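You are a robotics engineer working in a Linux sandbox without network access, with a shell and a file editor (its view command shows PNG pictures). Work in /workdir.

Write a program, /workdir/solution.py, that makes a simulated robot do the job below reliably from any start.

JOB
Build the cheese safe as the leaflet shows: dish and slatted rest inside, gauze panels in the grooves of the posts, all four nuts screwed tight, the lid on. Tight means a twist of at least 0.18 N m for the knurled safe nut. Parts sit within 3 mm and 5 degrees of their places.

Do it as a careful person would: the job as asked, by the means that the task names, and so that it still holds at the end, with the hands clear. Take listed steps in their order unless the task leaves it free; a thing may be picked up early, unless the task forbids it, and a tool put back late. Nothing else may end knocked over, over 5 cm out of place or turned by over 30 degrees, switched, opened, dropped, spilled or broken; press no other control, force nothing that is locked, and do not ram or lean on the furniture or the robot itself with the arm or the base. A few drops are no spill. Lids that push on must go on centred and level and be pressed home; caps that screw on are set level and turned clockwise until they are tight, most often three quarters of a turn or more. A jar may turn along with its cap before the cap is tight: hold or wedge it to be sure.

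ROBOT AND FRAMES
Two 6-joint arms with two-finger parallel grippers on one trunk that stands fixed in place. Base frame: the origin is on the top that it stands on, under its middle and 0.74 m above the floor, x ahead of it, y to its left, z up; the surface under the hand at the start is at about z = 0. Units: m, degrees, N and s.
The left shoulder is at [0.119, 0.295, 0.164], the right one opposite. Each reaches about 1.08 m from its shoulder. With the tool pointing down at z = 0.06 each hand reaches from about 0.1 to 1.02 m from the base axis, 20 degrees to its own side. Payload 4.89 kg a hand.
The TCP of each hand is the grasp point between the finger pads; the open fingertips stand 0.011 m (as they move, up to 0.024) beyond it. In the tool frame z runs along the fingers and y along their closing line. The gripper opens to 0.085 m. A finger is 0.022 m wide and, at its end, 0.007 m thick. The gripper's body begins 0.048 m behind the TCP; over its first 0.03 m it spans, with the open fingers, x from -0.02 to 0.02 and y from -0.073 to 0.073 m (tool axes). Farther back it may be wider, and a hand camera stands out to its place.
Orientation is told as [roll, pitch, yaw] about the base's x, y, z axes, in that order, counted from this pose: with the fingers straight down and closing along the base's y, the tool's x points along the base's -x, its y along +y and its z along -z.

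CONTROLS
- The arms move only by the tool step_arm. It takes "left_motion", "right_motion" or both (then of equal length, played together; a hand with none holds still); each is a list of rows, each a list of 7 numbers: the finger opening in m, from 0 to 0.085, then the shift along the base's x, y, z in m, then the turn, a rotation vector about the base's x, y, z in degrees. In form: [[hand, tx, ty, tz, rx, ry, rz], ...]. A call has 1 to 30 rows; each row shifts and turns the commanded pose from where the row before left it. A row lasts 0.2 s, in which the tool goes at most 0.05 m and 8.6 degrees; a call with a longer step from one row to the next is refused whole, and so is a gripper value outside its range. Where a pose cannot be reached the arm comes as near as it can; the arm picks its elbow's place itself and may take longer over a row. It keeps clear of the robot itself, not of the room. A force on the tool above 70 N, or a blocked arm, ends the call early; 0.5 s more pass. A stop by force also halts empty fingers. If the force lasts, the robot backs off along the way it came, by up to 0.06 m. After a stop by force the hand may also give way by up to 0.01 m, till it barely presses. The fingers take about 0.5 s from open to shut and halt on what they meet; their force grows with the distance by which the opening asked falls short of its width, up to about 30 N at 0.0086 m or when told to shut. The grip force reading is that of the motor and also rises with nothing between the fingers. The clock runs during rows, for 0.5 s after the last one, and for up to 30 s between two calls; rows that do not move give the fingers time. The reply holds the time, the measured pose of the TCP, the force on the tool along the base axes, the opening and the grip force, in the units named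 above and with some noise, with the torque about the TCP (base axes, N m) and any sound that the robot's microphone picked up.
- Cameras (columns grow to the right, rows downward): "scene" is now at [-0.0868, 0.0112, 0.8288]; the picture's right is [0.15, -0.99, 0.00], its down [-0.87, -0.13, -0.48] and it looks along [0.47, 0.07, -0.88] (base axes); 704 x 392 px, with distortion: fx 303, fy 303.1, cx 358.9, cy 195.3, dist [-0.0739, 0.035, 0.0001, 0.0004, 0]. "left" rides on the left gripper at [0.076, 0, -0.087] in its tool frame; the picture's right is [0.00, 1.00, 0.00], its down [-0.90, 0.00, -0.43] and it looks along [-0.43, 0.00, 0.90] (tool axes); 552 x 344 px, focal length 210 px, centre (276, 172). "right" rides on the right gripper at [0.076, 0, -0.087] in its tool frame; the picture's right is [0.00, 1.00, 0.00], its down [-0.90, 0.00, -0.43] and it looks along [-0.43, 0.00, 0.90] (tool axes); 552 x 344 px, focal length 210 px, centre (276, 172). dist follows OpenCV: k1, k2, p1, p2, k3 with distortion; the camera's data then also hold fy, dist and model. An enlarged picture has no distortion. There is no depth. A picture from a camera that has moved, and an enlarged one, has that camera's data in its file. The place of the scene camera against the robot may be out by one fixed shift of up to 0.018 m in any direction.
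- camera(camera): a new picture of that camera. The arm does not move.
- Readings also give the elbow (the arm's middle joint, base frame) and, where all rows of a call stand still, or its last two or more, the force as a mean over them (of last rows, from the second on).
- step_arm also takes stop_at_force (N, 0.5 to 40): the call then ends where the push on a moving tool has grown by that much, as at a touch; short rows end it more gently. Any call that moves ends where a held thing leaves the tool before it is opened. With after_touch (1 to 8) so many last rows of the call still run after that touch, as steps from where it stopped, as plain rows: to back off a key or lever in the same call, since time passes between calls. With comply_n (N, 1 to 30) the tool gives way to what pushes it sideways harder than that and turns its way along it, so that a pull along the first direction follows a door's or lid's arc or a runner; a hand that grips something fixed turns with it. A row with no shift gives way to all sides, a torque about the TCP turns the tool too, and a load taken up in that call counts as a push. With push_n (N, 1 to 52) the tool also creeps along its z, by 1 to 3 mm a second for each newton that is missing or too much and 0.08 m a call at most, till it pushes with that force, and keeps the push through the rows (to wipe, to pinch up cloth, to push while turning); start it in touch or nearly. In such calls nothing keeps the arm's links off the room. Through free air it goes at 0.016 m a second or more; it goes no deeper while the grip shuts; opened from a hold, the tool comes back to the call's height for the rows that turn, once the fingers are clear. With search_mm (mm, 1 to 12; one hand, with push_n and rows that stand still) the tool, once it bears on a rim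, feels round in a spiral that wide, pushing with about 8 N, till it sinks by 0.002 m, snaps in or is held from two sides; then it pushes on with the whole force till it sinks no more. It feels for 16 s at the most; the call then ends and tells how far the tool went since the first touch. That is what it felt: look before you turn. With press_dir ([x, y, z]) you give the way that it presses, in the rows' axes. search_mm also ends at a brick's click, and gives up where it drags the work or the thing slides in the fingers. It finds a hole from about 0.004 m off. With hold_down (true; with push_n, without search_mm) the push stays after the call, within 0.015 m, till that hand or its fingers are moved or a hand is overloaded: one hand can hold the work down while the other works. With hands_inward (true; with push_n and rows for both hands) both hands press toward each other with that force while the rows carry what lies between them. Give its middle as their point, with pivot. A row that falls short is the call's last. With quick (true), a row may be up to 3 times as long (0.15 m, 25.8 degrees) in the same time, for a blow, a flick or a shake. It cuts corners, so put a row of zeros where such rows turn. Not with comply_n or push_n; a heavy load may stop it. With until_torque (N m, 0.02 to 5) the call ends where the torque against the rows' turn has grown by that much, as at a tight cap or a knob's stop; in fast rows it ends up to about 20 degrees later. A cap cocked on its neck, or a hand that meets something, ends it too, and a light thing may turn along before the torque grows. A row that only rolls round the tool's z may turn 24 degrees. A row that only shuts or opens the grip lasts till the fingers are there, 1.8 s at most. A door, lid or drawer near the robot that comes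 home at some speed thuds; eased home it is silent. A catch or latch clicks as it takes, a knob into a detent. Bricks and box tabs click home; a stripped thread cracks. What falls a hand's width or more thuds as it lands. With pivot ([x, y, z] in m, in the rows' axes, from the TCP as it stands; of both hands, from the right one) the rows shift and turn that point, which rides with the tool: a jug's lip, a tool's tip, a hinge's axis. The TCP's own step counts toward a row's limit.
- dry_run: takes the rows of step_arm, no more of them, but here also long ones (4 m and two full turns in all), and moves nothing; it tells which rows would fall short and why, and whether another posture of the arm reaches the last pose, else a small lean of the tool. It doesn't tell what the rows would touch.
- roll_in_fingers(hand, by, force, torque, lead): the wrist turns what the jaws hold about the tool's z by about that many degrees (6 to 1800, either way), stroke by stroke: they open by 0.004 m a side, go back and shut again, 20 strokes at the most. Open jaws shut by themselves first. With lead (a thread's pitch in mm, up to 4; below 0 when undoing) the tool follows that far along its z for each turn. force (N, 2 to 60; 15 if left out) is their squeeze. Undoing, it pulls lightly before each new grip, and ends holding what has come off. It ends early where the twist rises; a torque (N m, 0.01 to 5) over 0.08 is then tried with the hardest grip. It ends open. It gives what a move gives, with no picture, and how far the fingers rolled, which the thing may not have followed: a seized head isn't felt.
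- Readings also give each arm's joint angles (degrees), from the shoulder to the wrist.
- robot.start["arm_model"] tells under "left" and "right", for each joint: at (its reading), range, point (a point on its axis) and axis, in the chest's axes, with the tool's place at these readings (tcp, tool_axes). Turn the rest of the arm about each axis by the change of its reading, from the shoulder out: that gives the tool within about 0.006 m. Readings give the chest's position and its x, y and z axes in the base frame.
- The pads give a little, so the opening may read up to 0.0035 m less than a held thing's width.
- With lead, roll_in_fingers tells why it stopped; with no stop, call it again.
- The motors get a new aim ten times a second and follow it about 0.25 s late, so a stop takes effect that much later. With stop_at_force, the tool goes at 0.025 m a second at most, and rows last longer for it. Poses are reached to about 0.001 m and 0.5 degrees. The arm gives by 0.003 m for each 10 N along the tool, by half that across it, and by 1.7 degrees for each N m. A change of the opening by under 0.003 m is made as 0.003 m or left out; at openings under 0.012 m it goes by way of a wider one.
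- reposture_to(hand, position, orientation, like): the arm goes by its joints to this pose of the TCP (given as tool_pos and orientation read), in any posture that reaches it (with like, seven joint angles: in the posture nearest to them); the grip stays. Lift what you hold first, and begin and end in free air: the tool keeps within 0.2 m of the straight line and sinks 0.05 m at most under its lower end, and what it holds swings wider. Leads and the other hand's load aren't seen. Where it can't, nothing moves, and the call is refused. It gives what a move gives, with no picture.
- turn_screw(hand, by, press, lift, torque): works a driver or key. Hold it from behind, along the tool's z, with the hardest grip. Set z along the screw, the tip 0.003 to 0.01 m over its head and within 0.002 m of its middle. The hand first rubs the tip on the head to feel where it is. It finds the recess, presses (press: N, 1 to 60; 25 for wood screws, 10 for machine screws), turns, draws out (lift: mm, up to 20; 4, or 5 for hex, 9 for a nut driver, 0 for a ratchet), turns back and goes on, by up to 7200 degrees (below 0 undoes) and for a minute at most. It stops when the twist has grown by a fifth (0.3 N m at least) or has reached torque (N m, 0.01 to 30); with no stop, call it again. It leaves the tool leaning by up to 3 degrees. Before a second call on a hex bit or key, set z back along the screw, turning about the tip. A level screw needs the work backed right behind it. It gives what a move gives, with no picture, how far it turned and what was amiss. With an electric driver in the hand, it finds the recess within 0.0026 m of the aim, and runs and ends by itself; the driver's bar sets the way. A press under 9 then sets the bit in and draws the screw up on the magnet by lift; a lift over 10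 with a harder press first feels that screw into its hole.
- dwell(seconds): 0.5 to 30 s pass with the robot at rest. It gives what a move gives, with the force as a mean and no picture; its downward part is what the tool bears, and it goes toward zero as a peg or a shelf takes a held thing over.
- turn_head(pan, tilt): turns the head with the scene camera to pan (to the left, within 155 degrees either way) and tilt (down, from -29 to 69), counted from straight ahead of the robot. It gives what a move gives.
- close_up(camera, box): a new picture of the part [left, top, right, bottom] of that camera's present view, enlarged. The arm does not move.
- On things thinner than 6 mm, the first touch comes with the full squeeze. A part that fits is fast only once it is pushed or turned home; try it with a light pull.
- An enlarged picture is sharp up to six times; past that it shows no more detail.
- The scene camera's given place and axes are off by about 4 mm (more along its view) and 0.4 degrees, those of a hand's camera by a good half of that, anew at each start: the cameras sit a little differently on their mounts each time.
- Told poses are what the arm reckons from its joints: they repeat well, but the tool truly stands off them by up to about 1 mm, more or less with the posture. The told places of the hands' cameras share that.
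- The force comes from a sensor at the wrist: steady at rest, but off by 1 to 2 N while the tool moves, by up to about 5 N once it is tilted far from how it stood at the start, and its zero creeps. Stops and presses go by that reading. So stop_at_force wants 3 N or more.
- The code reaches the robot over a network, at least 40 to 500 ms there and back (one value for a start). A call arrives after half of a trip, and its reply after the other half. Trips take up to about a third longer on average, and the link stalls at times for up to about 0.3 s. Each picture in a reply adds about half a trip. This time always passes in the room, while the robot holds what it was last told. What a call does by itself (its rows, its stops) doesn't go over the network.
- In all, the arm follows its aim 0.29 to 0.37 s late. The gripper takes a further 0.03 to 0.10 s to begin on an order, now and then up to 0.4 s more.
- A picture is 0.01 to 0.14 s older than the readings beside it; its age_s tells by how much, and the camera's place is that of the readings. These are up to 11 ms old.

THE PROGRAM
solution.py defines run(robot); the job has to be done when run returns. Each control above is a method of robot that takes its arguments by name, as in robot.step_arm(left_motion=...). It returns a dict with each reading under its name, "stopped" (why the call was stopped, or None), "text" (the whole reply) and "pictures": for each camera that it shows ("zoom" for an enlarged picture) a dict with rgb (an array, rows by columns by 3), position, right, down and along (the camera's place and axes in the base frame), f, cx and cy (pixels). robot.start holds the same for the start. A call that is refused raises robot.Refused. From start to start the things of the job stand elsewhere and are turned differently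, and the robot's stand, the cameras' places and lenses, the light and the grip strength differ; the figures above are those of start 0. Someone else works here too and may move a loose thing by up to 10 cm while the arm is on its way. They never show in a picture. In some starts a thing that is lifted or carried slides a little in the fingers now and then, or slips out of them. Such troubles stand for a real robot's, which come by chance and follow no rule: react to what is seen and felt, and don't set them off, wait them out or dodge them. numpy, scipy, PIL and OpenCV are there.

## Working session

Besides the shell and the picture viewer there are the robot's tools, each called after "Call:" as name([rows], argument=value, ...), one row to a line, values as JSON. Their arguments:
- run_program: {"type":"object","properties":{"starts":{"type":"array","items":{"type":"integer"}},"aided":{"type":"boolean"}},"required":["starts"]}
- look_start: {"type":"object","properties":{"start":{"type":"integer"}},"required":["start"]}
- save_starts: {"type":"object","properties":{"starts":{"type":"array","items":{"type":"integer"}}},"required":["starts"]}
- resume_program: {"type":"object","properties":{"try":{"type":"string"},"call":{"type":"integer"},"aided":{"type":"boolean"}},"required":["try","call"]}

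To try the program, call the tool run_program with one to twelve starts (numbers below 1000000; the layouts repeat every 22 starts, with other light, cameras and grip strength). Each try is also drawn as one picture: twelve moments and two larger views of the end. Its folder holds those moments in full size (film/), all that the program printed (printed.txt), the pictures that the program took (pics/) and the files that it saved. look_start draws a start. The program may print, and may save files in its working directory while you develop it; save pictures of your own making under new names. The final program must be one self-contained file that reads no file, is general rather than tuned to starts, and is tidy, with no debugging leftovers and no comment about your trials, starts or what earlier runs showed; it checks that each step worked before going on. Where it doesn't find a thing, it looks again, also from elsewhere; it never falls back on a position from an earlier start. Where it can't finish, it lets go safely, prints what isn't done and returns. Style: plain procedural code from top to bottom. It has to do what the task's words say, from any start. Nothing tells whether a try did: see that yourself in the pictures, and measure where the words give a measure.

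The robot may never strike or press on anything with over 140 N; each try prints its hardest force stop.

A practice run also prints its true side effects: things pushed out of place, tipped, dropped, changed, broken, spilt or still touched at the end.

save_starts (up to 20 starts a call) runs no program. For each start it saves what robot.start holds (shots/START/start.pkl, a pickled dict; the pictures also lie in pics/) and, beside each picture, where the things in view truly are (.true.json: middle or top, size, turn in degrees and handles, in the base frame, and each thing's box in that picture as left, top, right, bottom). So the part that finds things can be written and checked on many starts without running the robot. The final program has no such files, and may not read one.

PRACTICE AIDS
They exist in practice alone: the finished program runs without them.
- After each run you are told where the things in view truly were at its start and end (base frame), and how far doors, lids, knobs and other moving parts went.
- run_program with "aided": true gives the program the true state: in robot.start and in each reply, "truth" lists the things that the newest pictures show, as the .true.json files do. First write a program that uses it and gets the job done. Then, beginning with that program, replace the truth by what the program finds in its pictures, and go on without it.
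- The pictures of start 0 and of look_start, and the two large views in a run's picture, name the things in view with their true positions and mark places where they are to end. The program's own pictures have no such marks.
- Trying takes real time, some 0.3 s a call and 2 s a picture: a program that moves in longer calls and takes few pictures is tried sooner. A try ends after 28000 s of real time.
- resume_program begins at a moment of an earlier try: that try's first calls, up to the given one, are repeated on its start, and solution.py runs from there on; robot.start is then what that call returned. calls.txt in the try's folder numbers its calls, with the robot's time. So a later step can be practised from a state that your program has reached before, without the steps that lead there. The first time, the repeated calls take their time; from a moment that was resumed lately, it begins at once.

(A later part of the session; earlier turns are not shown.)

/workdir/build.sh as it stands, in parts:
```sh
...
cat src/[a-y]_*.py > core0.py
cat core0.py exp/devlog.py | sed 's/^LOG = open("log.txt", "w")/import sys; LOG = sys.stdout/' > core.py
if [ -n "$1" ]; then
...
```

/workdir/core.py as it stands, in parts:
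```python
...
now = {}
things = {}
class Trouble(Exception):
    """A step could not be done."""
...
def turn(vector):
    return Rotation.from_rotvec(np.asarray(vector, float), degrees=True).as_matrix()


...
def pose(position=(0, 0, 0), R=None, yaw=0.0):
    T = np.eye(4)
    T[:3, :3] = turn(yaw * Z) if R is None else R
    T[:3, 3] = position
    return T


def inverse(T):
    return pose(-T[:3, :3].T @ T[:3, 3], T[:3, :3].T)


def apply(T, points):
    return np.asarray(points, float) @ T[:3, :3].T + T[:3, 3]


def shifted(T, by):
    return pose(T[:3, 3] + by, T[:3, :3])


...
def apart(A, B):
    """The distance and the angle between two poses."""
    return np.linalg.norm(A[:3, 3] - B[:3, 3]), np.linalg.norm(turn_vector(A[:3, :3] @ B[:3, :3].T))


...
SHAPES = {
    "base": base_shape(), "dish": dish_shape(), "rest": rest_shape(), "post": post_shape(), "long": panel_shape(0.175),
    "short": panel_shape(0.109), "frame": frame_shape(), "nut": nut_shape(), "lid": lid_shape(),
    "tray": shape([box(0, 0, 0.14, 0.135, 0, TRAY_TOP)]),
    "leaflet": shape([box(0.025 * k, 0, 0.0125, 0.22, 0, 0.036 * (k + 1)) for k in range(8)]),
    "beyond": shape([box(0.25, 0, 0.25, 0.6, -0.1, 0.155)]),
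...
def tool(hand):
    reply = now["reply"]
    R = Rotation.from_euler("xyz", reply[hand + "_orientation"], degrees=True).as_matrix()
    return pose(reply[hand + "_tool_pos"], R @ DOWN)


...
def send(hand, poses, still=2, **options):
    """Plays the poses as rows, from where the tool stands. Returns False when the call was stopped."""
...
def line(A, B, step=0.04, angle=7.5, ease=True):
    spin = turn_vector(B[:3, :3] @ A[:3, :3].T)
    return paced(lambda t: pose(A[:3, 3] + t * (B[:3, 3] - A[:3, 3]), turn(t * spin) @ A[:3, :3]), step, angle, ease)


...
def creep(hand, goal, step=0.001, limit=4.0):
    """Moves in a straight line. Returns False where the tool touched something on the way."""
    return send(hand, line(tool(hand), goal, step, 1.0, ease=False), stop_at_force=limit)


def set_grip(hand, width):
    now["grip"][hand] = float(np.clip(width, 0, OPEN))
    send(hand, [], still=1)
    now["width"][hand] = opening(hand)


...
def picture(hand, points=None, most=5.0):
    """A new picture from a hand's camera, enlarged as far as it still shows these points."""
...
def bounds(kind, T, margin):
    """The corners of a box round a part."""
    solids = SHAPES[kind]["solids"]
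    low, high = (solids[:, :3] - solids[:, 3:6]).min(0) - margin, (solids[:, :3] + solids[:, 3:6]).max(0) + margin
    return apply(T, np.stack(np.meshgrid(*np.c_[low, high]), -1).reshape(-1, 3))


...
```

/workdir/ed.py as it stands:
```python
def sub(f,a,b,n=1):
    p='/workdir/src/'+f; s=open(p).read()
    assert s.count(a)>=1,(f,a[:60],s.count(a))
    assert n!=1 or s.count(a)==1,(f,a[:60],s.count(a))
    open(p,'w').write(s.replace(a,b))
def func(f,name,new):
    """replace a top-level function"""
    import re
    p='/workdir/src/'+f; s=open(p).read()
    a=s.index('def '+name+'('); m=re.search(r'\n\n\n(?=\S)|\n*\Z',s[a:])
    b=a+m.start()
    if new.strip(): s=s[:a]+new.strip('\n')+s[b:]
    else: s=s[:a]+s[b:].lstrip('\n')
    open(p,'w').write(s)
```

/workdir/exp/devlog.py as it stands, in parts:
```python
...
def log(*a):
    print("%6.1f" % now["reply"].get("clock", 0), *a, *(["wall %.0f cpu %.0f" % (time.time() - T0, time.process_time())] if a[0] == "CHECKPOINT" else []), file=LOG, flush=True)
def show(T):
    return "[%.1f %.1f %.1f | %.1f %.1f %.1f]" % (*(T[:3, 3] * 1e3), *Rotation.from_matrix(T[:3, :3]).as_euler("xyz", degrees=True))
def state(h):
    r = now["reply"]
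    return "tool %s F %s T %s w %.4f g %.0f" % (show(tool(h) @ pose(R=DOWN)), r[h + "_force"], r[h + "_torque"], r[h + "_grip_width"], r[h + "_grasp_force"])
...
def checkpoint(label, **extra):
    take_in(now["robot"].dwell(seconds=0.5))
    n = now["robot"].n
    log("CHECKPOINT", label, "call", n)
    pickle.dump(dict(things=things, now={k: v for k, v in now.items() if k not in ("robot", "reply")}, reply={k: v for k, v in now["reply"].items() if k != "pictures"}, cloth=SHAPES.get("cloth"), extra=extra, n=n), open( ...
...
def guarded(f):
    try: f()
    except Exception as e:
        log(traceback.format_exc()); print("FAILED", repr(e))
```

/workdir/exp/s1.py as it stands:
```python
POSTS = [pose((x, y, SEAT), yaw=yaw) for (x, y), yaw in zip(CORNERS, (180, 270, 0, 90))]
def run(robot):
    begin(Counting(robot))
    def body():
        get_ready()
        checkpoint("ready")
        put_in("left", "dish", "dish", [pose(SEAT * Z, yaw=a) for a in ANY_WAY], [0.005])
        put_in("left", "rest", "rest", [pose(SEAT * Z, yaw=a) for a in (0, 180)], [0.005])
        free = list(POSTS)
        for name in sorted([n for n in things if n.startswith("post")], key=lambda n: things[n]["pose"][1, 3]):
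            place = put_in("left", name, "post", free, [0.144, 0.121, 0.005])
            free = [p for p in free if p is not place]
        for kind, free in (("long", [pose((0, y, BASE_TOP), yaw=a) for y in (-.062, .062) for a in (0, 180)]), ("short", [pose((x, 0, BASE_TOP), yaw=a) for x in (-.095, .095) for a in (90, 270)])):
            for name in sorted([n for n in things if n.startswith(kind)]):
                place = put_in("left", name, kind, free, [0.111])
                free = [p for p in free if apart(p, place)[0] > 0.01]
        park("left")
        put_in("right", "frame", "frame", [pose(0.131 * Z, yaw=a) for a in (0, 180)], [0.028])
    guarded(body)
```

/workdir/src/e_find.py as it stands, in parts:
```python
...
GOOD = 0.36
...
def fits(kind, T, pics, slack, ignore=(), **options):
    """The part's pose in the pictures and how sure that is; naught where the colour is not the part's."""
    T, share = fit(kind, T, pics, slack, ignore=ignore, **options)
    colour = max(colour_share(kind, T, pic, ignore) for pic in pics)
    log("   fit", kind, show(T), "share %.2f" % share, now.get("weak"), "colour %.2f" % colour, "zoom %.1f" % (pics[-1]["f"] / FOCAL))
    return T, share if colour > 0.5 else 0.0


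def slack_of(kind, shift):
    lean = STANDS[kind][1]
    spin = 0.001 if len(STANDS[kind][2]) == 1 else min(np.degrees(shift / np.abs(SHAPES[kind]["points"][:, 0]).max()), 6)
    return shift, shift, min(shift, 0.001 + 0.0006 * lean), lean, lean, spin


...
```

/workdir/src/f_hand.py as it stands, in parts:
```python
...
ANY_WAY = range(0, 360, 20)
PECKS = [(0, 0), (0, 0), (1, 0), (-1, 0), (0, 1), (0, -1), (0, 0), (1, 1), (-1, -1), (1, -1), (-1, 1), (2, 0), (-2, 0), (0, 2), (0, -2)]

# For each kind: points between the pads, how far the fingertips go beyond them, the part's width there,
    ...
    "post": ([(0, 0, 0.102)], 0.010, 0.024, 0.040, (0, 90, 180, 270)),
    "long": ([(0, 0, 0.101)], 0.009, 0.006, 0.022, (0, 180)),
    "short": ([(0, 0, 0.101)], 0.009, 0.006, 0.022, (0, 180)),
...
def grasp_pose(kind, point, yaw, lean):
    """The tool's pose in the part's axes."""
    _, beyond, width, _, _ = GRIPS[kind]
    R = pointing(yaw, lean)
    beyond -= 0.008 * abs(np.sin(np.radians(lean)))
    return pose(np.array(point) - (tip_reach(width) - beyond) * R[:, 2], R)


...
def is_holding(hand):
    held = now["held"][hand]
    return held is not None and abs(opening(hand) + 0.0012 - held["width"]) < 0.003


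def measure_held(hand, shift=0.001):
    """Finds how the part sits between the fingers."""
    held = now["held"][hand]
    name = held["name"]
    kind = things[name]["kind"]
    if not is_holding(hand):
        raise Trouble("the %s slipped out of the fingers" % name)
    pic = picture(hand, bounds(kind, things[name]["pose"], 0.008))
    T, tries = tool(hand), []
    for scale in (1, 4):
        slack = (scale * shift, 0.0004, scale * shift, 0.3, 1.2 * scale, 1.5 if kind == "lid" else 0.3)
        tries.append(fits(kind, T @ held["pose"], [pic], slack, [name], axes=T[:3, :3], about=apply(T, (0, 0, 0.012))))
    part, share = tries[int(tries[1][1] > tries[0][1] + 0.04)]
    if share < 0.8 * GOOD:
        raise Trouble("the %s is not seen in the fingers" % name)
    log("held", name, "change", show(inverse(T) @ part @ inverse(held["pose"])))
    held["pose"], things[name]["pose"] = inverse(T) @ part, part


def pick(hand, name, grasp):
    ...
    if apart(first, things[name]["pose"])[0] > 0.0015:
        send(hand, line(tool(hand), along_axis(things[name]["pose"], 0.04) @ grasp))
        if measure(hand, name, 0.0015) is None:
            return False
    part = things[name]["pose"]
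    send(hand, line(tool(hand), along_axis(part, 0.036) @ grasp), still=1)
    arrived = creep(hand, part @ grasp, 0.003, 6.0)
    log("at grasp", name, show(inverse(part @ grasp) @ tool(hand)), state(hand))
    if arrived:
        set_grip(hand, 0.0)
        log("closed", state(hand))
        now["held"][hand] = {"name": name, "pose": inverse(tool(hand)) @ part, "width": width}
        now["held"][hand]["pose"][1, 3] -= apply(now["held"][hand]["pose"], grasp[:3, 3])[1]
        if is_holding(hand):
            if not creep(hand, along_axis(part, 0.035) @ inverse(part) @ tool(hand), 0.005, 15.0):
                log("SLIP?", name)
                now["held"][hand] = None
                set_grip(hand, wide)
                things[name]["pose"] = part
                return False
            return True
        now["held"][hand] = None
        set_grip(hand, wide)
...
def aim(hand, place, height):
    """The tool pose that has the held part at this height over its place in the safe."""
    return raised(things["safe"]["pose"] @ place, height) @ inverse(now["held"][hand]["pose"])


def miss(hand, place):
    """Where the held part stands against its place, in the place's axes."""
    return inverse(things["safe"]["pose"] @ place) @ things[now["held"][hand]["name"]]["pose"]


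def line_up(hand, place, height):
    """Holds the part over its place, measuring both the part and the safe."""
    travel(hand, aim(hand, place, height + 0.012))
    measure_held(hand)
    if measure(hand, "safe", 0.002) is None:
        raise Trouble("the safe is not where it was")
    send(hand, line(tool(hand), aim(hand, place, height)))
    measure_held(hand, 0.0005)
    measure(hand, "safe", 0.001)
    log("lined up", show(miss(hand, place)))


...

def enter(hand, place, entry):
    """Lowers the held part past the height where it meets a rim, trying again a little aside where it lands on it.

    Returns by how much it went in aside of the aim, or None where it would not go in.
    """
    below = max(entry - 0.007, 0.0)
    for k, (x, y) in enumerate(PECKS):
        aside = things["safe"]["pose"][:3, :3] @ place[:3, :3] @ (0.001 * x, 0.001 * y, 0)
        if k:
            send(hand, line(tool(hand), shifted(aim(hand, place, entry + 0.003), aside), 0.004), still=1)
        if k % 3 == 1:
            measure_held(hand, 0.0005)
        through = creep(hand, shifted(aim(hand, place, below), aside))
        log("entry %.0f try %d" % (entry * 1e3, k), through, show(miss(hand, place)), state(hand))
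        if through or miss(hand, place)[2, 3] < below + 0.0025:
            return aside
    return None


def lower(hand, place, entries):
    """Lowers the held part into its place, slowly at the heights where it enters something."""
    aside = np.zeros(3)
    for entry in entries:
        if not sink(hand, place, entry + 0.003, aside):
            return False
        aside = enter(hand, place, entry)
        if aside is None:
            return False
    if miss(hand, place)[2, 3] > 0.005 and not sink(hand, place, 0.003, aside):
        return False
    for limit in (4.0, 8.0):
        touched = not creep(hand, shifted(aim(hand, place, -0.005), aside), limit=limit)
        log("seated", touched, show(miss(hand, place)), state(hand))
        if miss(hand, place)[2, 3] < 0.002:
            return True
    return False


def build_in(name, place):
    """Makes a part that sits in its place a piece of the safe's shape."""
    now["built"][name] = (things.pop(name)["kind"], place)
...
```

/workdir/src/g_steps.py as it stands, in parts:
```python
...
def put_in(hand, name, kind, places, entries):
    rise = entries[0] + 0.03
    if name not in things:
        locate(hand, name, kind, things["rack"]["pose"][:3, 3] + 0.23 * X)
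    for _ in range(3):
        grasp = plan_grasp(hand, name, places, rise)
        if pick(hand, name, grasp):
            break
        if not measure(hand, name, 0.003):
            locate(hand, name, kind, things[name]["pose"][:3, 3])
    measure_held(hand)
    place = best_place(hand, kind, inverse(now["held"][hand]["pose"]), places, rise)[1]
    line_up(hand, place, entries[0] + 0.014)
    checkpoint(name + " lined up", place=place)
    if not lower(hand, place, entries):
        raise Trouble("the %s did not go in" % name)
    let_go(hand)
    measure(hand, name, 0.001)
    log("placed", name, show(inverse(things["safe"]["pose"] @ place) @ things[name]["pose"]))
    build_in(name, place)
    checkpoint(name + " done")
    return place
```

```bash
cd /workdir && grep -h -A3 -B3 "SLIP" runs/015_*/log.txt | grep -v "   fit" | cut -c1-200; python3 - <<'E'
from ed import *
s=open('exp/devlog.py').read()
s=s.replace('''log(traceback.format_exc()); print("FAILED", repr(e))''','''log(traceback.format_exc()); print("FAILED", repr(e)); checkpoint("failed")''')
open('exp/devlog.py','w').write(s)
func('f_hand.py','enter','''
def enter(hand, place, entry):
    """Lowers the held part past the height where it meets a rim; where it lands on the rim, it feels round for the way in."""
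    below = max(entry - 0.007, -0.002)
    for radius in (0.0018, 0.0024, 0.003, 0.004, None):
        through = creep(hand, aim(hand, place, below), 0.0015)
        log("entry %.0f radius" % (entry * 1e3), radius, through, show(miss(hand, place)), state(hand))
        if through or miss(hand, place)[2, 3] < entry - 0.0032:
            return True
        if radius is None or not is_holding(hand):
            return False
        if radius > 0.002:
            send(hand, [aim(hand, place, entry + 0.004)])
            measure_held(hand)
            creep(hand, aim(hand, place, below), 0.0015)
        pressed, turns = aim(hand, place, miss(hand, place)[2, 3] - 0.0022), np.arange(28) * np.pi / 5
        send(hand, [shifted(pressed, radius * min(a / 8, 1) * np.array([np.cos(a), np.sin(a), 0])) for a in turns] + [pressed], still=1)


def enter_grooves(hand, place, entry):
    """Sets a panel's one corner in its groove, draws that post outward with it, and swings the other corner down.

    It feels from side to side as it goes.
    """
    held = now["held"][hand]
    end = np.sign(held["pose"][0, 0])
    corner = end * SHAPES[things[held["name"]]["kind"]]["solids"][0, 3] * X
    tilt = np.degrees(0.005 / abs(corner[0]))

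    def held_at(inset, depth, slope, sway):
        part = pose(corner + (-end * inset, sway, entry - depth), turn(end * slope * Y)) @ pose(-corner)
        return things["safe"]["pose"] @ place @ part @ inverse(held["pose"])

    sways = 0.0018 * np.sin(np.arange(1, 25) * np.pi / 4)
    first = [held_at(0.0022, depth, tilt, sway) for depth, sway in zip(np.linspace(-0.002, 0.005, 16), sways)]
    over = [held_at(inset, 0.005, tilt, 0) for inset in (0.001, 0, -0.001, -0.0015)]
    second = [held_at(-0.0015, 0.005 + 0.002 * t, tilt * (1 - t), sway) for t, sway in zip(np.linspace(0.2, 1, 24), sways)]
    send(hand, line(tool(hand), held_at(0.0022, -0.003, tilt, 0), 0.005), still=1)
    ok = send(hand, first + over, still=0, stop_at_force=10.0)
    log("corner", ok, show(miss(hand, place)), state(hand))
    ok = ok and send(hand, second, still=0, stop_at_force=10.0)
    log("swung", ok, show(miss(hand, place)), state(hand))
    ok = ok and creep(hand, aim(hand, place, entry - 0.02), 0.002, 6.0)
    log("in grooves", ok, show(miss(hand, place)), state(hand))
    return ok
''')
func('f_hand.py','sink','''
def sink(hand, place, height):
    """Lowers the held part through free air or along its guides, going on past a light rub."""
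    for limit in (8.0, 10.0, 12.0):
        if creep(hand, aim(hand, place, height), 0.005, limit) or miss(hand, place)[2, 3] < height + 0.003:
            return True
        if not is_holding(hand):
            break
    return False
''')
func('f_hand.py','lower','''
def lower(hand, place, entries):
    """Lowers the held part into its place, slowly at the heights where it enters something."""
    is_panel = things[now["held"][hand]["name"]]["kind"] in ("long", "short")
    for entry in entries:
        if not (enter_grooves(hand, place, entry) if is_panel else sink(hand, place, entry + 0.003) and enter(hand, place, entry)):
            return False
    if miss(hand, place)[2, 3] > 0.006 and not sink(hand, place, 0.004):
        return False
    touched = not creep(hand, aim(hand, place, -0.006))
    log("seated", touched, show(miss(hand, place)), state(hand))
    return miss(hand, place)[2, 3] < 0.003
''')
sub('f_hand.py','''PECKS = [(0, 0), (0, 0), (1, 0), (-1, 0), (0, 1), (0, -1), (0, 0), (1, 1), (-1, -1), (1, -1), (-1, 1), (2, 0), (-2, 0), (0, 2), (0, -2)]
''','')
sub('f_hand.py','"long": ([(0, 0, 0.101)]','"long": ([(-0.028, 0, 0.101)]')
sub('f_hand.py','return pose(np.array(point) - (tip_reach','return pose(turn(yaw * Z) @ point - (tip_reach')
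func('f_hand.py','measure_held','''
def measure_held(hand):
    """Finds how the part sits between the fingers: about as it was taken, or, where it has slid, anew."""
    held = now["held"][hand]
    name = held["name"]
    kind = things[name]["kind"]
    if not is_holding(hand):
        raise Trouble("the %s slipped out of the fingers" % name)
    pic = picture(hand, bounds(kind, things[name]["pose"], 0.008))
    T, spin = tool(hand), 1.5 if kind == "lid" else 0.3
    options = {"axes": T[:3, :3], "about": apply(T, (0, 0, 0.012))}
    part, share = fits(kind, T @ held["taken"], [pic], (0.0006, 0.0004, 0.0003, 0.3, 0.4, spin), [name], **options)
    slid, slid_share = fits(kind, T @ held["taken"], [pic], (0.003, 0.0004, 0.004, 0.3, 4.0, spin), [name], **options)
    if slid_share > share + 0.1:
        log("SLID", name, show(inverse(T) @ slid @ inverse(held["taken"])))
        part, share, held["taken"] = slid, slid_share, inverse(T) @ slid
    if share < 0.8 * GOOD:
        raise Trouble("the %s is not seen in the fingers" % name)
    log("held", name, "change", show(inverse(T) @ part @ inverse(held["taken"])), "%.2f" % share, "wide", show(inverse(T) @ slid @ inverse(held["taken"])), "%.2f" % slid_share)
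    held["pose"], things[name]["pose"] = inverse(T) @ part, part
''')
sub('f_hand.py','    measure_held(hand, 0.0005)\n','    measure_held(hand)\n')
sub('f_hand.py','''        if is_holding(hand):
            if not creep''','''        now["held"][hand]["taken"] = now["held"][hand]["pose"]
        if is_holding(hand):
            if not creep''')
sub('f_hand.py','''    if arrived:
        set_grip(hand, 0.0)''','''    if not arrived or apart(tool(hand), part @ grasp)[0] > 0.003:
        log("SHORT", now["reply"]["text"][:600])
    if arrived:
        set_grip(hand, 0.0)''')
sub('e_find.py','''    return shift, shift, min(shift, 0.001 + 0.0006 * lean), lean, lean, spin''','''    return shift, shift, min(shift, 0.0006 + 0.0006 * lean), lean, 0.1 if kind in ("long", "short") else lean, spin''')
sub('g_steps.py','''    if not lower(hand, place, entries):
        raise''','''    for _ in range(now.get("repeat", 0)):
        d = np.random.default_rng(now["robot"].n).normal(size=3) * (0.0006, 0.0006, 0)
        log("TRIAL", d.round(4), enter_grooves(hand, place @ pose(d), entries[0]))
        creep(hand, aim(hand, place, entries[0] + 0.01), 0.005, 20)
        measure_held(hand)
    if not lower(hand, place, entries):
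        raise''')
E
sed -i 's/^        for kind, free in/        now["repeat"] = 3\n        for kind, free in/; s/^        park("left")/        now["repeat"] = 0\n        park("left")/' exp/s1.py; ./build.sh exp/s1.py
```

```text
 317.6 at grasp post 6 [0.6 -0.3 -0.2 | -0.1 -0.0 0.1] tool [231.4 467.7 126.0 | 0.1 28.2 -0.1] F [-0.3, -0.4, 0.3] T [0.06, -0.08, -0.02] w 0.0405 g 0
 318.7 closed tool [231.5 467.7 126.2 | 0.1 28.2 -0.1] F [-0.1, -0.6, 1.2] T [0.08, -0.12, -0.04] w 0.0240 g 26
 320.8 STOP stopped in row 9 (left hand): the held thing left the tool; the commanded pose is now the  tool [231.6 467.5 160.2 | 0.2 28.2 -0.1] F [0.1, 0.3, 0.0] T [-0.04, -0.01, 0.02] w 0.0000 g 18
 320.8 SLIP? post 6
 322.0 plan post 6 cost 1.18 [-0.0 -8.3 117.6 | 0.0 28.0 -90.0]
--
 206.5 at grasp post 4 [0.5 -0.4 -0.1 | -0.2 -0.1 0.2] tool [223.5 235.2 125.0 | 0.2 -1.1 -0.7] F [0.0, 0.1, 0.2] T [-0.01, 0.0, 0.01] w 0.0400 g 0
 207.8 closed tool [223.5 235.2 125.0 | 0.2 -1.1 -0.7] F [0.0, -0.1, 0.1] T [0.02, 0.0, 0.03] w 0.0241 g 41
 210.1 STOP stopped in row 9 (left hand): the held thing left the tool; the commanded pose is now the  tool [222.5 235.3 160.3 | 0.2 -1.1 -0.7] F [-0.2, 0.2, -0.9] T [-0.01, -0.02, -0.01] w 0.0000 g 3
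 210.1 SLIP? post 4
 211.4 plan post 4 cost 0.24 [0.0 0.0 116.0 | 0.0 0.0 -90.0]
```

Call:
run_program(starts=[121,122,124,125,126,127,128])

```text
start 121: the program ran to its end; ended at 466 s after 252 calls; force stops 0; side effects: cs long0 is still touched; picture: runs/018_start121/film.png
truly, at the start (base frame, m): cheese safe base middle [0.194, -0.01, 0.08], turned -176.0 degrees; grooved safe post middle [0.225, 0.484, 0.066], turned 90.0 degrees; grooved safe post middle [0.225, 0.418, 0.066], turned 90.0 degrees; grooved safe post middle [0.225, 0.352, 0.066], turned 90.0 degrees; grooved safe post middle [0.225, 0.286, 0.066], turned 90.0 degrees; long gauze panel middle [0.375, 0.385, 0.063], turned -90.0 degrees; long gauze panel middle [0.44, 0.385, 0.063], turned -90.0 degrees; short gauze panel middle [0.305, 0.454, 0.063], turned -90.0 degrees; short gauze panel middle [0.305, 0.316, 0.063], turned -90.0 degrees; little vinegar dish middle [0.606, 0.246, 0.014], turned -132.0 degrees; slatted cheese rest middle [0.571, 0.403, 0.03], turned 100.0 degrees; safe top frame middle [0.386, -0.285, 0.024], turned -90.0 degrees; cheese safe lid middle [0.242, -0.233, 0.03], turned -90.0 degrees; knurled safe nut middle [0.092, -0.314, 0.009], turned 161.0 degrees; knurled safe nut middle [0.401, -0.136, 0.009], turned 173.0 degrees; knurled safe nut middle [0.271, -0.347, 0.017], turned -90.0 degrees
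truly, at the end (base frame, m): cheese safe base middle [0.407, 0.043, 0.08], turned -87.0 degrees; grooved safe post middle [0.464, 0.141, 0.073], turned -177.0 degrees; grooved safe post middle [0.35, -0.055, 0.073], turned 3.0 degrees; grooved safe post middle [0.34, 0.135, 0.073], turned -85.0 degrees; grooved safe post middle [0.473, -0.049, 0.073], turned 93.0 degrees; long gauze panel middle [0.348, 0.041, 0.197], turned 90.0 degrees; long gauze panel middle [0.44, 0.385, 0.063], turned -90.0 degrees; short gauze panel middle [0.305, 0.454, 0.063], turned -90.0 degrees; short gauze panel middle [0.305, 0.316, 0.063], turned -90.0 degrees; little vinegar dish middle [0.406, 0.043, 0.025], turned -161.0 degrees; slatted cheese rest middle [0.407, 0.043, 0.037], turned -87.0 degrees; safe top frame middle [0.386, -0.285, 0.024], turned -90.0 degrees; cheese safe lid middle [0.242, -0.233, 0.03], turned -90.0 degrees; knurled safe nut middle [0.092, -0.314, 0.009], turned 161.0 degrees; knurled safe nut middle [0.401, -0.136, 0.009], turned 173.0 degrees; knurled safe nut middle [0.271, -0.347, 0.017], turned -90.0 degrees
FAILED Trouble('the long 0 is not seen in the fingers')

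start 122: the program ran to its end; ended at 271 s after 143 calls; force stops 0; side effects: none; picture: runs/018_start122/film.png
truly, at the start (base frame, m): cheese safe base middle [0.167, 0.071, 0.08], turned -102.0 degrees; grooved safe post middle [0.225, 0.534, 0.066], turned 90.0 degrees; grooved safe post middle [0.225, 0.468, 0.066], turned 90.0 degrees; grooved safe post middle [0.225, 0.402, 0.066], turned 90.0 degrees; grooved safe post middle [0.225, 0.336, 0.066], turned 90.0 degrees; long gauze panel middle [0.375, 0.435, 0.063], turned -90.0 degrees; long gauze panel middle [0.44, 0.435, 0.063], turned -90.0 degrees; short gauze panel middle [0.305, 0.504, 0.063], turned -90.0 degrees; short gauze panel middle [0.305, 0.366, 0.063], turned -90.0 degrees; little vinegar dish middle [0.6, 0.366, 0.018], turned 94.0 degrees; slatted cheese rest middle [0.554, 0.484, 0.03], turned -92.0 degrees; safe top frame middle [0.386, -0.235, 0.024], turned -90.0 degrees; cheese safe lid middle [0.242, -0.183, 0.03], turned -90.0 degrees; knurled safe nut middle [0.117, -0.251, 0.009], turned 101.0 degrees; knurled safe nut middle [0.225, -0.342, 0.017], turned -102.0 degrees; knurled safe nut middle [0.271, -0.297, 0.017], turned -90.0 degrees
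truly, at the end (base frame, m): cheese safe base middle [0.41, 0.102, 0.08], turned -90.0 degrees; grooved safe post middle [0.225, 0.534, 0.066], turned 90.0 degrees; grooved safe post middle [0.225, 0.479, 0.067], turned 90.0 degrees; grooved safe post middle [0.225, 0.431, 0.061], turned 90.0 degrees; grooved safe post middle [0.349, 0.197, 0.073], turned -90.0 degrees; long gauze panel middle [0.375, 0.435, 0.063], turned -90.0 degrees; long gauze panel middle [0.44, 0.435, 0.063], turned -90.0 degrees; short gauze panel middle [0.305, 0.504, 0.063], turned -90.0 degrees; short gauze panel middle [0.305, 0.366, 0.063], turned -90.0 degrees; little vinegar dish middle [0.41, 0.102, 0.025], turned 104.0 degrees; slatted cheese rest middle [0.41, 0.101, 0.037], turned 90.0 degrees; safe top frame middle [0.386, -0.235, 0.024], turned -90.0 degrees; cheese safe lid middle [0.242, -0.183, 0.03], turned -90.0 degrees; knurled safe nut middle [0.225, -0.342, 0.017], turned -102.0 degrees; knurled safe nut middle [0.271, -0.349, 0.017], turned -90.0 degrees; safe panel board middle [0.33, 0.435, 0.01], turned -90.0 degrees
FAILED Trouble('the left arm did not arrive')

start 124: the program ran to its end; ended at 556 s after 268 calls; force stops 0; side effects: cs long0 is still touched; picture: runs/018_start124/film.png
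truly, at the start (base frame, m): cheese safe base middle [0.224, 0.12, 0.08], turned 59.0 degrees; grooved safe post middle [0.225, 0.584, 0.066], turned 90.0 degrees; grooved safe post middle [0.225, 0.518, 0.066], turned 90.0 degrees; grooved safe post middle [0.225, 0.452, 0.066], turned 90.0 degrees; grooved safe post middle [0.225, 0.386, 0.066], turned 90.0 degrees; long gauze panel middle [0.375, 0.485, 0.063], turned -90.0 degrees; long gauze panel middle [0.44, 0.485, 0.063], turned -90.0 degrees; short gauze panel middle [0.305, 0.554, 0.063], turned -90.0 degrees; short gauze panel middle [0.305, 0.416, 0.063], turned -90.0 degrees; little vinegar dish middle [0.595, 0.341, 0.018], turned 24.0 degrees; slatted cheese rest middle [0.563, 0.453, 0.03], turned 91.0 degrees; safe top frame middle [0.386, -0.185, 0.024], turned -90.0 degrees; cheese safe lid middle [0.242, -0.133, 0.03], turned -90.0 degrees; knurled safe nut middle [0.204, -0.335, 0.013], turned -4.0 degrees; knurled safe nut middle [0.37, -0.34, 0.013], turned 180.0 degrees; knurled safe nut middle [0.271, -0.299, 0.017], turned -90.0 degrees
truly, at the end (base frame, m): cheese safe base middle [0.41, 0.142, 0.08], turned 92.0 degrees; grooved safe post middle [0.469, 0.239, 0.073], turned -178.0 degrees; grooved safe post middle [0.345, 0.235, 0.073], turned -86.0 degrees; grooved safe post middle [0.476, 0.049, 0.073], turned 92.0 degrees; grooved safe post middle [0.352, 0.045, 0.073], turned 3.0 degrees; long gauze panel middle [0.348, 0.143, 0.174], turned 91.0 degrees; long gauze panel middle [0.44, 0.485, 0.063], turned -90.0 degrees; short gauze panel middle [0.305, 0.554, 0.063], turned -90.0 degrees; short gauze panel middle [0.305, 0.416, 0.063], turned -90.0 degrees; little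 vinegar dish middle [0.409, 0.142, 0.025], turned 56.0 degrees; slatted cheese rest middle [0.41, 0.142, 0.037], turned -88.0 degrees; safe top frame middle [0.386, -0.185, 0.024], turned -90.0 degrees; cheese safe lid middle [0.242, -0.133, 0.03], turned -90.0 degrees; knurled safe nut middle [0.204, -0.335, 0.013], turned -4.0 degrees; knurled safe nut middle [0.37, -0.34, 0.013], turned 180.0 degrees; knurled safe nut middle [0.271, -0.299, 0.017], turned -90.0 degrees
FAILED Trouble('the long 0 did not go in')

start 125: the program ran to its end; ended at 501 s after 253 calls; force stops 0; side effects: cs long0 is still touched; picture: runs/018_start125/film.png
truly, at the start (base frame, m): cheese safe base middle [0.216, -0.039, 0.08], turned 122.0 degrees; grooved safe post middle [0.275, 0.384, 0.066], turned 90.0 degrees; grooved safe post middle [0.275, 0.318, 0.066], turned 90.0 degrees; grooved safe post middle [0.275, 0.252, 0.066], turned 90.0 degrees; grooved safe post middle [0.275, 0.186, 0.066], turned 90.0 degrees; long gauze panel middle [0.425, 0.285, 0.063], turned -90.0 degrees; long gauze panel middle [0.49, 0.285, 0.063], turned -90.0 degrees; short gauze panel middle [0.355, 0.354, 0.063], turned -90.0 degrees; short gauze panel middle [0.355, 0.216, 0.063], turned -90.0 degrees; little vinegar dish middle [0.563, 0.163, 0.018], turned 159.0 degrees; slatted cheese rest middle [0.627, 0.386, 0.026], turned -31.0 degrees; safe top frame middle [0.436, -0.385, 0.024], turned -90.0 degrees; cheese safe lid middle [0.292, -0.333, 0.03], turned -90.0 degrees; knurled safe nut middle [0.16, -0.379, 0.009], turned 120.0 degrees; knurled safe nut middle [0.275, -0.491, 0.017], turned 19.0 degrees; knurled safe nut middle [0.39, -0.236,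 0.009], turned 86.0 degrees
truly, at the end (base frame, m): cheese safe base middle [0.403, -0.053, 0.08], turned 92.0 degrees; grooved safe post middle [0.337, 0.039, 0.073], turned -86.0 degrees; grooved safe post middle [0.461, 0.044, 0.073], turned -178.0 degrees; grooved safe post middle [0.469, -0.145, 0.073], turned 92.0 degrees; grooved safe post middle [0.345, -0.151, 0.073], turned 2.0 degrees; long gauze panel middle [0.349, -0.058, 0.174], turned -89.0 degrees; long gauze panel middle [0.49, 0.285, 0.063], turned -90.0 degrees; short gauze panel middle [0.355, 0.354, 0.063], turned -90.0 degrees; short gauze panel middle [0.355, 0.216, 0.063], turned -90.0 degrees; little vinegar dish middle [0.403, -0.053, 0.025], turned 111.0 degrees; slatted cheese rest middle [0.403, -0.053, 0.037], turned -88.0 degrees; safe top frame middle [0.436, -0.385, 0.024], turned -90.0 degrees; cheese safe lid middle [0.292, -0.333, 0.03], turned -90.0 degrees; knurled safe nut middle [0.16, -0.379, 0.009], turned 120.0 degrees; knurled safe nut middle [0.275, -0.491, 0.017], turned 19.0 degrees; knurled safe nut middle [0.39, -0.236, 0.009], turned 86.0 degrees
FAILED Trouble('the long 0 did not go in')

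start 126: the program ran to its end; ended at 529 s after 259 calls; force stops 0; side effects: cs long0 is still touched; picture: runs/018_start126/film.png
truly, at the start (base frame, m): cheese safe base middle [0.209, 0.025, 0.08], turned -36.0 degrees; grooved safe post middle [0.275, 0.434, 0.066], turned 90.0 degrees; grooved safe post middle [0.275, 0.368, 0.066], turned 90.0 degrees; grooved safe post middle [0.275, 0.302, 0.066], turned 90.0 degrees; grooved safe post middle [0.275, 0.236, 0.066], turned 90.0 degrees; long gauze panel middle [0.425, 0.335, 0.063], turned -90.0 degrees; long gauze panel middle [0.49, 0.335, 0.063], turned -90.0 degrees; short gauze panel middle [0.355, 0.404, 0.063], turned -90.0 degrees; short gauze panel middle [0.355, 0.266, 0.063], turned -90.0 degrees; little vinegar dish middle [0.624, 0.193, 0.014], turned -49.0 degrees; slatted cheese rest middle [0.627, 0.381, 0.03], turned -98.0 degrees; safe top frame middle [0.436, -0.335, 0.024], turned -90.0 degrees; cheese safe lid middle [0.292, -0.283, 0.03], turned -90.0 degrees; knurled safe nut middle [0.149, -0.321, 0.009], turned 179.0 degrees; knurled safe nut middle [0.234, -0.479, 0.01], turned 87.0 degrees; knurled safe nut middle [0.321, -0.397, 0.017], turned -90.0 degrees
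truly, at the end (base frame, m): cheese safe base middle [0.409, -0.004, 0.08], turned -89.0 degrees; grooved safe post middle [0.47, 0.093, 0.073], turned -179.0 degrees; grooved safe post middle [0.346, 0.09, 0.073], turned -87.0 degrees; grooved safe post middle [0.349, -0.1, 0.073], turned 1.0 degrees; grooved safe post middle [0.473, -0.098, 0.073], turned 91.0 degrees; long gauze panel middle [0.349, -0.004, 0.177], turned 91.0 degrees; long gauze panel middle [0.49, 0.335, 0.063], turned -90.0 degrees; short gauze panel middle [0.355, 0.404, 0.063], turned -90.0 degrees; short gauze panel middle [0.355, 0.266, 0.063], turned -90.0 degrees; little vinegar dish middle [0.409, -0.004, 0.025], turned -60.0 degrees; slatted cheese rest middle [0.41, -0.003, 0.037], turned 91.0 degrees; safe top frame middle [0.436, -0.335, 0.024], turned -90.0 degrees; cheese safe lid middle [0.292, -0.283, 0.03], turned -90.0 degrees; knurled safe nut middle [0.321, -0.397, 0.017], turned -90.0 degrees; knurled safe nut middle [0.321, -0.449, 0.017], turned -90.0 degrees; cheese safe leaflet middle [0.627, -0.41, 0.133], turned -90.0 degrees
FAILED Trouble('the long 0 did not go in')

start 127: the program ran to its end; ended at 540 s after 264 calls; force stops 0; side effects: cs long0 is still touched; picture: runs/018_start127/film.png
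truly, at the start (base frame, m): cheese safe base middle [0.191, -0.056, 0.08], turned 179.0 degrees; grooved safe post middle [0.225, 0.434, 0.066], turned 90.0 degrees; grooved safe post middle [0.225, 0.368, 0.066], turned 90.0 degrees; grooved safe post middle [0.225, 0.302, 0.066], turned 90.0 degrees; grooved safe post middle [0.225, 0.236, 0.066], turned 90.0 degrees; long gauze panel middle [0.375, 0.335, 0.063], turned -90.0 degrees; long gauze panel middle [0.44, 0.335, 0.063], turned -90.0 degrees; short gauze panel middle [0.305, 0.404, 0.063], turned -90.0 degrees; short gauze panel middle [0.305, 0.266, 0.063], turned -90.0 degrees; little vinegar dish middle [0.608, 0.222, 0.018], turned -58.0 degrees; slatted cheese rest middle [0.591, 0.423, 0.026], turned -103.0 degrees; safe top frame middle [0.386, -0.335, 0.024], turned -90.0 degrees; cheese safe lid middle [0.242, -0.283, 0.03], turned -90.0 degrees; knurled safe nut middle [0.215, -0.449, 0.017], turned -90.0 degrees; knurled safe nut middle [0.271, -0.397, 0.017], turned -90.0 degrees; knurled safe nut middle [0.261, -0.446, 0.017], turned 60.0 degrees
truly, at the end (base frame, m): cheese safe base middle [0.404, 0.0, 0.08], turned 91.0 degrees; grooved safe post middle [0.341, 0.094, 0.073], turned -88.0 degrees; grooved safe post middle [0.343, -0.096, 0.073], turned 0.0 degrees; grooved safe post middle [0.465, 0.096, 0.073], turned -179.0 degrees; grooved safe post middle [0.467, -0.094, 0.073], turned 91.0 degrees; long gauze panel middle [0.347, -0.003, 0.178], turned 90.0 degrees; long gauze panel middle [0.44, 0.335, 0.063], turned -90.0 degrees; short gauze panel middle [0.305, 0.404, 0.063], turned -90.0 degrees; short gauze panel middle [0.305, 0.266, 0.063], turned -90.0 degrees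; little vinegar dish middle [0.403, 0.0, 0.025], turned -88.0 degrees; slatted cheese rest middle [0.404, 0.0, 0.037], turned 91.0 degrees; safe top frame middle [0.386, -0.335, 0.024], turned -90.0 degrees; cheese safe lid middle [0.242, -0.283, 0.03], turned -90.0 degrees; knurled safe nut middle [0.09, -0.298, 0.009], turned 138.0 degrees; knurled safe nut middle [0.271, -0.397, 0.017], turned -90.0 degrees; cheese safe leaflet middle [0.577, -0.41, 0.133], turned -90.0 degrees
FAILED Trouble('the long 0 did not go in')

start 128: the program ran to its end; ended at 76 s after 39 calls; force stops 0; side effects: none; picture: runs/018_start128/film.png
truly, at the start (base frame, m): cheese safe base middle [0.192, 0.136, 0.08], turned -97.0 degrees; grooved safe post middle [0.275, 0.534, 0.066], turned 90.0 degrees; grooved safe post middle [0.275, 0.468, 0.066], turned 90.0 degrees; grooved safe post middle [0.275, 0.402, 0.066], turned 90.0 degrees; grooved safe post middle [0.275, 0.336, 0.066], turned 90.0 degrees; long gauze panel middle [0.425, 0.435, 0.063], turned -90.0 degrees; long gauze panel middle [0.49, 0.435, 0.063], turned -90.0 degrees; short gauze panel middle [0.355, 0.504, 0.063], turned -90.0 degrees; short gauze panel middle [0.355, 0.366, 0.063], turned -90.0 degrees; little vinegar dish middle [0.617, 0.346, 0.018], turned -118.0 degrees; slatted cheese rest middle [0.622, 0.565, 0.026], turned 17.0 degrees; safe top frame middle [0.436, -0.235, 0.024], turned -90.0 degrees; cheese safe lid middle [0.292, -0.183, 0.03], turned -90.0 degrees; knurled safe nut middle [0.162, -0.219, 0.009], turned -120.0 degrees; knurled safe nut middle [0.259, -0.361, 0.017], turned -39.0 degrees; knurled safe nut middle [0.44, -0.09, 0.01], turned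 63.0 degrees
truly, at the end (base frame, m): cheese safe base middle [0.409, 0.099, 0.08], turned -89.0 degrees; grooved safe post middle [0.275, 0.534, 0.066], turned 90.0 degrees; grooved safe post middle [0.275, 0.468, 0.066], turned 90.0 degrees; grooved safe post middle [0.275, 0.402, 0.066], turned 90.0 degrees; grooved safe post middle [0.275, 0.336, 0.066], turned 90.0 degrees; long gauze panel middle [0.425, 0.435, 0.063], turned -90.0 degrees; long gauze panel middle [0.49, 0.435, 0.063], turned -90.0 degrees; short gauze panel middle [0.355, 0.504, 0.063], turned -90.0 degrees; short gauze panel middle [0.355, 0.366, 0.063], turned -90.0 degrees; little vinegar dish middle [0.617, 0.346, 0.018], turned -118.0 degrees; slatted cheese rest middle [0.622, 0.565, 0.026], turned 17.0 degrees; safe top frame middle [0.436, -0.235, 0.024], turned -90.0 degrees; cheese safe lid middle [0.292, -0.183, 0.03], turned -90.0 degrees; knurled safe nut middle [0.162, -0.219, 0.009], turned -120.0 degrees; knurled safe nut middle [0.259, -0.361, 0.017], turned -39.0 degrees; knurled safe nut middle [0.44, -0.09, 0.01], turned 63.0 degrees
FAILED Trouble('the left camera has no good view of the base')
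```

```bash
cd /workdir; cat > lg.sh <<'E'
#!/bin/bash
# lg.sh run start [from-pattern] : log without the fit lines
grep -v '   fit ' runs/$1_start$2/log.txt | sed -E -e 's/stopped in row/row/; s/the force on the tool changed by as much as was asked; *(the *)?[a-z]*/touch/; s/ w 0\.0([0-9]{3}) g [0-9]+/ w\1/' ${NT:+-e 's/tool \[[^]]*\] //'} | awk -v p="$3" 'p==""||f||$0~p{f=1;print}' | grep -v -E '^  |^Trace|^$' | cut -c1-${W:-200}
E
for s in 124 126; do NT=1 ./lg.sh 018 $s "plan long 0" | grep -v STOP; done;  NT=1 ./lg.sh 018 122 "plan post 5"
```

```text
 457.4 plan long 0 cost 0.42 [-28.0 0.0 116.4 | 0.0 0.0 0.0]
 471.2 at grasp long 0 [-0.6 0.2 -0.0 | 0.2 -0.0 0.2] F [0.6, 0.3, 0.1] T [-0.01, 0.1, 0.01] w223
 472.4 closed F [0.2, 0.4, -0.1] T [0.01, 0.07, 0.02] w061
 475.3 held long 0 change [-0.0 0.2 -0.0 | -0.1 -0.0 0.2] 0.63 wide [0.2 0.2 -1.7 | -0.1 -0.0 0.2] 0.56
 484.1 held long 0 change [0.3 0.0 -0.0 | -0.0 0.1 0.1] 0.73 wide [0.8 0.0 -2.1 | -0.0 -0.1 0.1] 0.77
 486.2 SLID long 0 [0.7 0.1 -2.1 | -0.0 0.7 0.1]
 486.2 held long 0 change [0.0 0.0 0.0 | 0.0 0.0 0.0] 0.78 wide [0.0 0.0 0.0 | 0.0 0.0 0.0] 0.78
 486.2 lined up [-2.2 -0.1 126.8 | 0.2 0.8 0.0]
 487.9 CHECKPOINT long 0 lined up call 245 wall 1230 cpu 16
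 494.6 corner True [-1.8 0.2 110.2 | -0.1 -3.2 -0.0] F [0.1, -0.4, -0.5] T [0.08, 0.01, 0.01] w061
 500.2 swung True [-1.6 -0.2 104.1 | -0.0 -0.3 -0.2] F [0.4, -0.1, -0.3] T [0.03, 0.06, -0.01] w061
 502.9 in grooves True [-0.9 0.1 91.4 | -0.0 0.3 -0.2] F [0.0, 3.6, 1.4] T [0.34, 0.09, -0.01] w061
 502.9 TRIAL [0.0002 0.0002 0.    ] True
 505.4 held long 0 change [0.1 0.1 -0.0 | -0.1 0.0 0.1] 0.61 wide [0.4 0.1 -1.5 | -0.0 -0.7 0.1] 0.63
 512.1 corner True [-1.6 0.3 110.4 | -0.2 -3.4 0.2] F [0.2, 0.1, -0.5] T [0.02, 0.03, 0.0] w061
 517.8 swung True [-1.5 -0.2 103.6 | 0.2 -0.2 -0.1] F [0.5, -0.1, -0.6] T [0.06, 0.06, 0.01] w061
 520.5 in grooves True [-0.4 -0.9 91.2 | -0.1 0.2 0.1] F [1.1, 0.8, 0.2] T [0.1, 0.03, 0.12] w061
 520.5 TRIAL [-0.0002  0.0002  0.    ] True
 522.9 SLID long 0 [0.2 0.1 -1.6 | -0.0 -0.9 0.1]
 522.9 held long 0 change [0.0 0.0 -0.0 | 0.0 0.0 0.0] 0.76 wide [0.0 0.0 -0.0 | 0.0 0.0 0.0] 0.76
 529.7 corner True [-1.9 0.1 110.6 | -0.1 -3.4 0.0] F [0.5, -0.8, -0.4] T [0.02, 0.01, 0.02] w061
 535.3 swung True [-1.4 -0.5 103.6 | 0.1 -0.5 -0.3] F [0.9, 0.1, -0.2] T [0.01, 0.04, 0.08] w061
 538.0 in grooves True [-0.1 -0.5 91.0 | -0.0 0.1 -0.2] F [1.2, -0.3, 0.3] T [0.02, 0.01, 0.06] w061
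 538.0 TRIAL [ 0.0002 -0.0007 -0.    ] True
 540.4 SLID long 0 [0.2 -0.1 -1.1 | -0.1 0.6 0.0]
 540.4 held long 0 change [0.0 0.0 -0.0 | 0.0 0.0 0.0] 0.81 wide [0.0 0.0 -0.0 | 0.0 0.0 0.0] 0.81
 547.1 corner True [-0.4 -0.2 111.0 | -0.2 -4.0 -0.1] F [0.6, -0.7, 1.7] T [-0.38, 0.11, -0.04] w061
 552.8 swung True [-4.2 0.2 105.8 | 0.2 0.0 0.1] F [0.2, 6.0, 7.9] T [-0.21, 0.23, 0.07] w061
 554.6 in grooves False [-1.7 -0.7 98.6 | 0.1 0.3 0.1] F [-0.6, -0.1, -0.7] T [0.03, 0.08, 0.07] w061
 554.6 Traceback (most recent call last):
<run_path>.Trouble: the long 0 did not go in
 555.8 CHECKPOINT failed call 268 wall 1493 cpu 16
 431.0 plan long 0 cost 0.45 [-28.0 0.0 116.4 | 0.0 0.0 0.0]
 444.9 at grasp long 0 [0.0 -0.7 1.2 | 0.1 -0.1 -0.1] F [0.6, 0.3, 1.1] T [-0.04, 0.09, 0.02] w216
 446.1 closed F [0.0, 0.4, 1.4] T [-0.03, 0.07, 0.01] w061
 448.8 held long 0 change [0.3 -0.1 -0.0 | -0.1 -0.0 0.0] 0.61 wide [1.0 -0.1 -2.0 | -0.0 -0.4 0.0] 0.58
 457.9 SLID long 0 [0.3 0.0 -2.9 | -0.0 -0.4 0.0]
 457.9 held long 0 change [-0.0 -0.0 0.0 | 0.0 0.0 0.0] 0.73 wide [-0.0 -0.0 0.0 | 0.0 0.0 0.0] 0.73
 460.4 held long 0 change [0.2 -0.1 -0.0 | -0.0 0.0 -0.0] 0.73 wide [0.6 -0.0 -1.9 | -0.0 0.8 0.0] 0.82
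 460.4 lined up [0.2 -0.2 125.5 | 0.1 0.1 -0.0]
 462.7 CHECKPOINT long 0 lined up call 237 wall 1045 cpu 15
 469.2 corner True [-0.7 0.1 111.3 | 0.4 -3.4 0.1] F [0.5, -0.7, 0.3] T [0.0, 0.02, -0.01] w061
 474.9 swung True [-2.1 0.1 103.2 | -0.1 -0.1 0.2] F [-0.4, -1.4, 0.9] T [-0.06, 0.09, 0.04] w061
 477.6 in grooves True [-0.1 -0.2 91.3 | -0.0 0.1 0.1] F [0.3, -0.1, 0.8] T [0.04, 0.04, 0.01] w061
 477.6 TRIAL [-0.0007  0.0003  0.    ] True
 480.0 held long 0 change [0.4 -0.1 -0.0 | -0.0 0.1 -0.0] 0.73 wide [0.9 -0.1 -1.6 | -0.0 0.1 -0.0] 0.78
 487.0 corner True [-1.3 0.9 110.1 | 0.3 -3.3 0.0] F [0.3, 0.1, 0.5] T [0.02, 0.05, 0.01] w061
 492.7 swung True [-2.6 -0.6 103.6 | -0.3 -0.0 0.1] F [-0.1, 0.1, 0.6] T [0.0, 0.0, 0.0] w061
 495.4 in grooves True [-0.0 -0.1 91.6 | -0.0 0.1 -0.4] F [-0.2, 1.7, 1.2] T [0.09, 0.09, 0.02] w061
 495.4 TRIAL [-0.0004  0.      0.    ] True
 497.9 SLID long 0 [0.7 -0.1 -1.7 | 0.0 0.4 0.0]
 497.9 held long 0 change [0.0 -0.0 0.0 | 0.0 0.0 0.0] 0.79 wide [0.0 -0.0 0.0 | 0.0 0.0 0.0] 0.79
 504.9 corner True [-1.6 -0.6 109.8 | -0.1 -3.3 -0.3] F [-0.3, 0.2, 0.2] T [-0.04, 0.06, 0.02] w061
 510.6 swung True [-1.0 -0.0 103.9 | 0.4 -0.3 0.1] F [0.2, 0.3, 0.3] T [-0.02, 0.04, 0.0] w061
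 513.3 in grooves True [-1.1 0.2 91.5 | -0.0 0.1 0.1] F [0.0, -0.1, 0.7] T [0.04, 0.05, -0.01] w061
 513.3 TRIAL [-0.0007  0.0014 -0.    ] True
 515.8 SLID long 0 [0.1 -0.1 -1.1 | -0.0 0.7 -0.0]
 515.8 held long 0 change [0.0 0.0 -0.0 | 0.0 0.0 0.0] 0.81 wide [0.0 0.0 -0.0 | 0.0 0.0 0.0] 0.81
 522.8 corner True [1.0 -0.8 111.4 | -0.3 -4.1 -0.3] F [0.3, -3.6, 0.9] T [-0.24, 0.04, -0.01] w061
 527.1 swung False [-4.5 0.2 106.8 | 0.1 -0.4 0.2] F [0.3, 2.8, 1.6] T [0.04, -0.01, 0.04] w061
 527.1 in grooves False [-4.5 0.2 106.8 | 0.1 -0.4 0.2] F [0.3, 2.8, 1.6] T [0.04, -0.01, 0.04] w061
 527.1 Traceback (most recent call last):
<run_path>.Trouble: the long 0 did not go in
 528.4 CHECKPOINT failed call 259 wall 1336 cpu 16
 251.6 plan post 5 cost 0.69 [-4.2 0.0 117.5 | 0.0 -15.0 0.0]
 264.3 at grasp post 5 [0.3 -0.1 -0.3 | 0.0 0.0 -0.1] F [-0.7, 0.8, -0.5] T [-0.08, -0.1, -0.01] w405
 265.4 closed F [-0.5, 0.9, -0.1] T [-0.11, -0.09, -0.01] w240
 268.0 held post 5 change [0.5 -0.0 -0.1 | -0.0 0.9 -0.0] 0.59 wide [-1.0 -0.0 0.2 | -0.0 2.0 -0.0] 0.53
 269.9 STOP row 5 (left hand): the held thing left the tool; the commanded pose is now the  F [-0.8, 1.7, -0.6] T [-0.19, -0.12, -0.05] w000
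 269.9 Traceback (most recent call last):
<run_path>.Trouble: the left arm did not arrive
 270.9 CHECKPOINT failed call 143 wall 446 cpu 12
```

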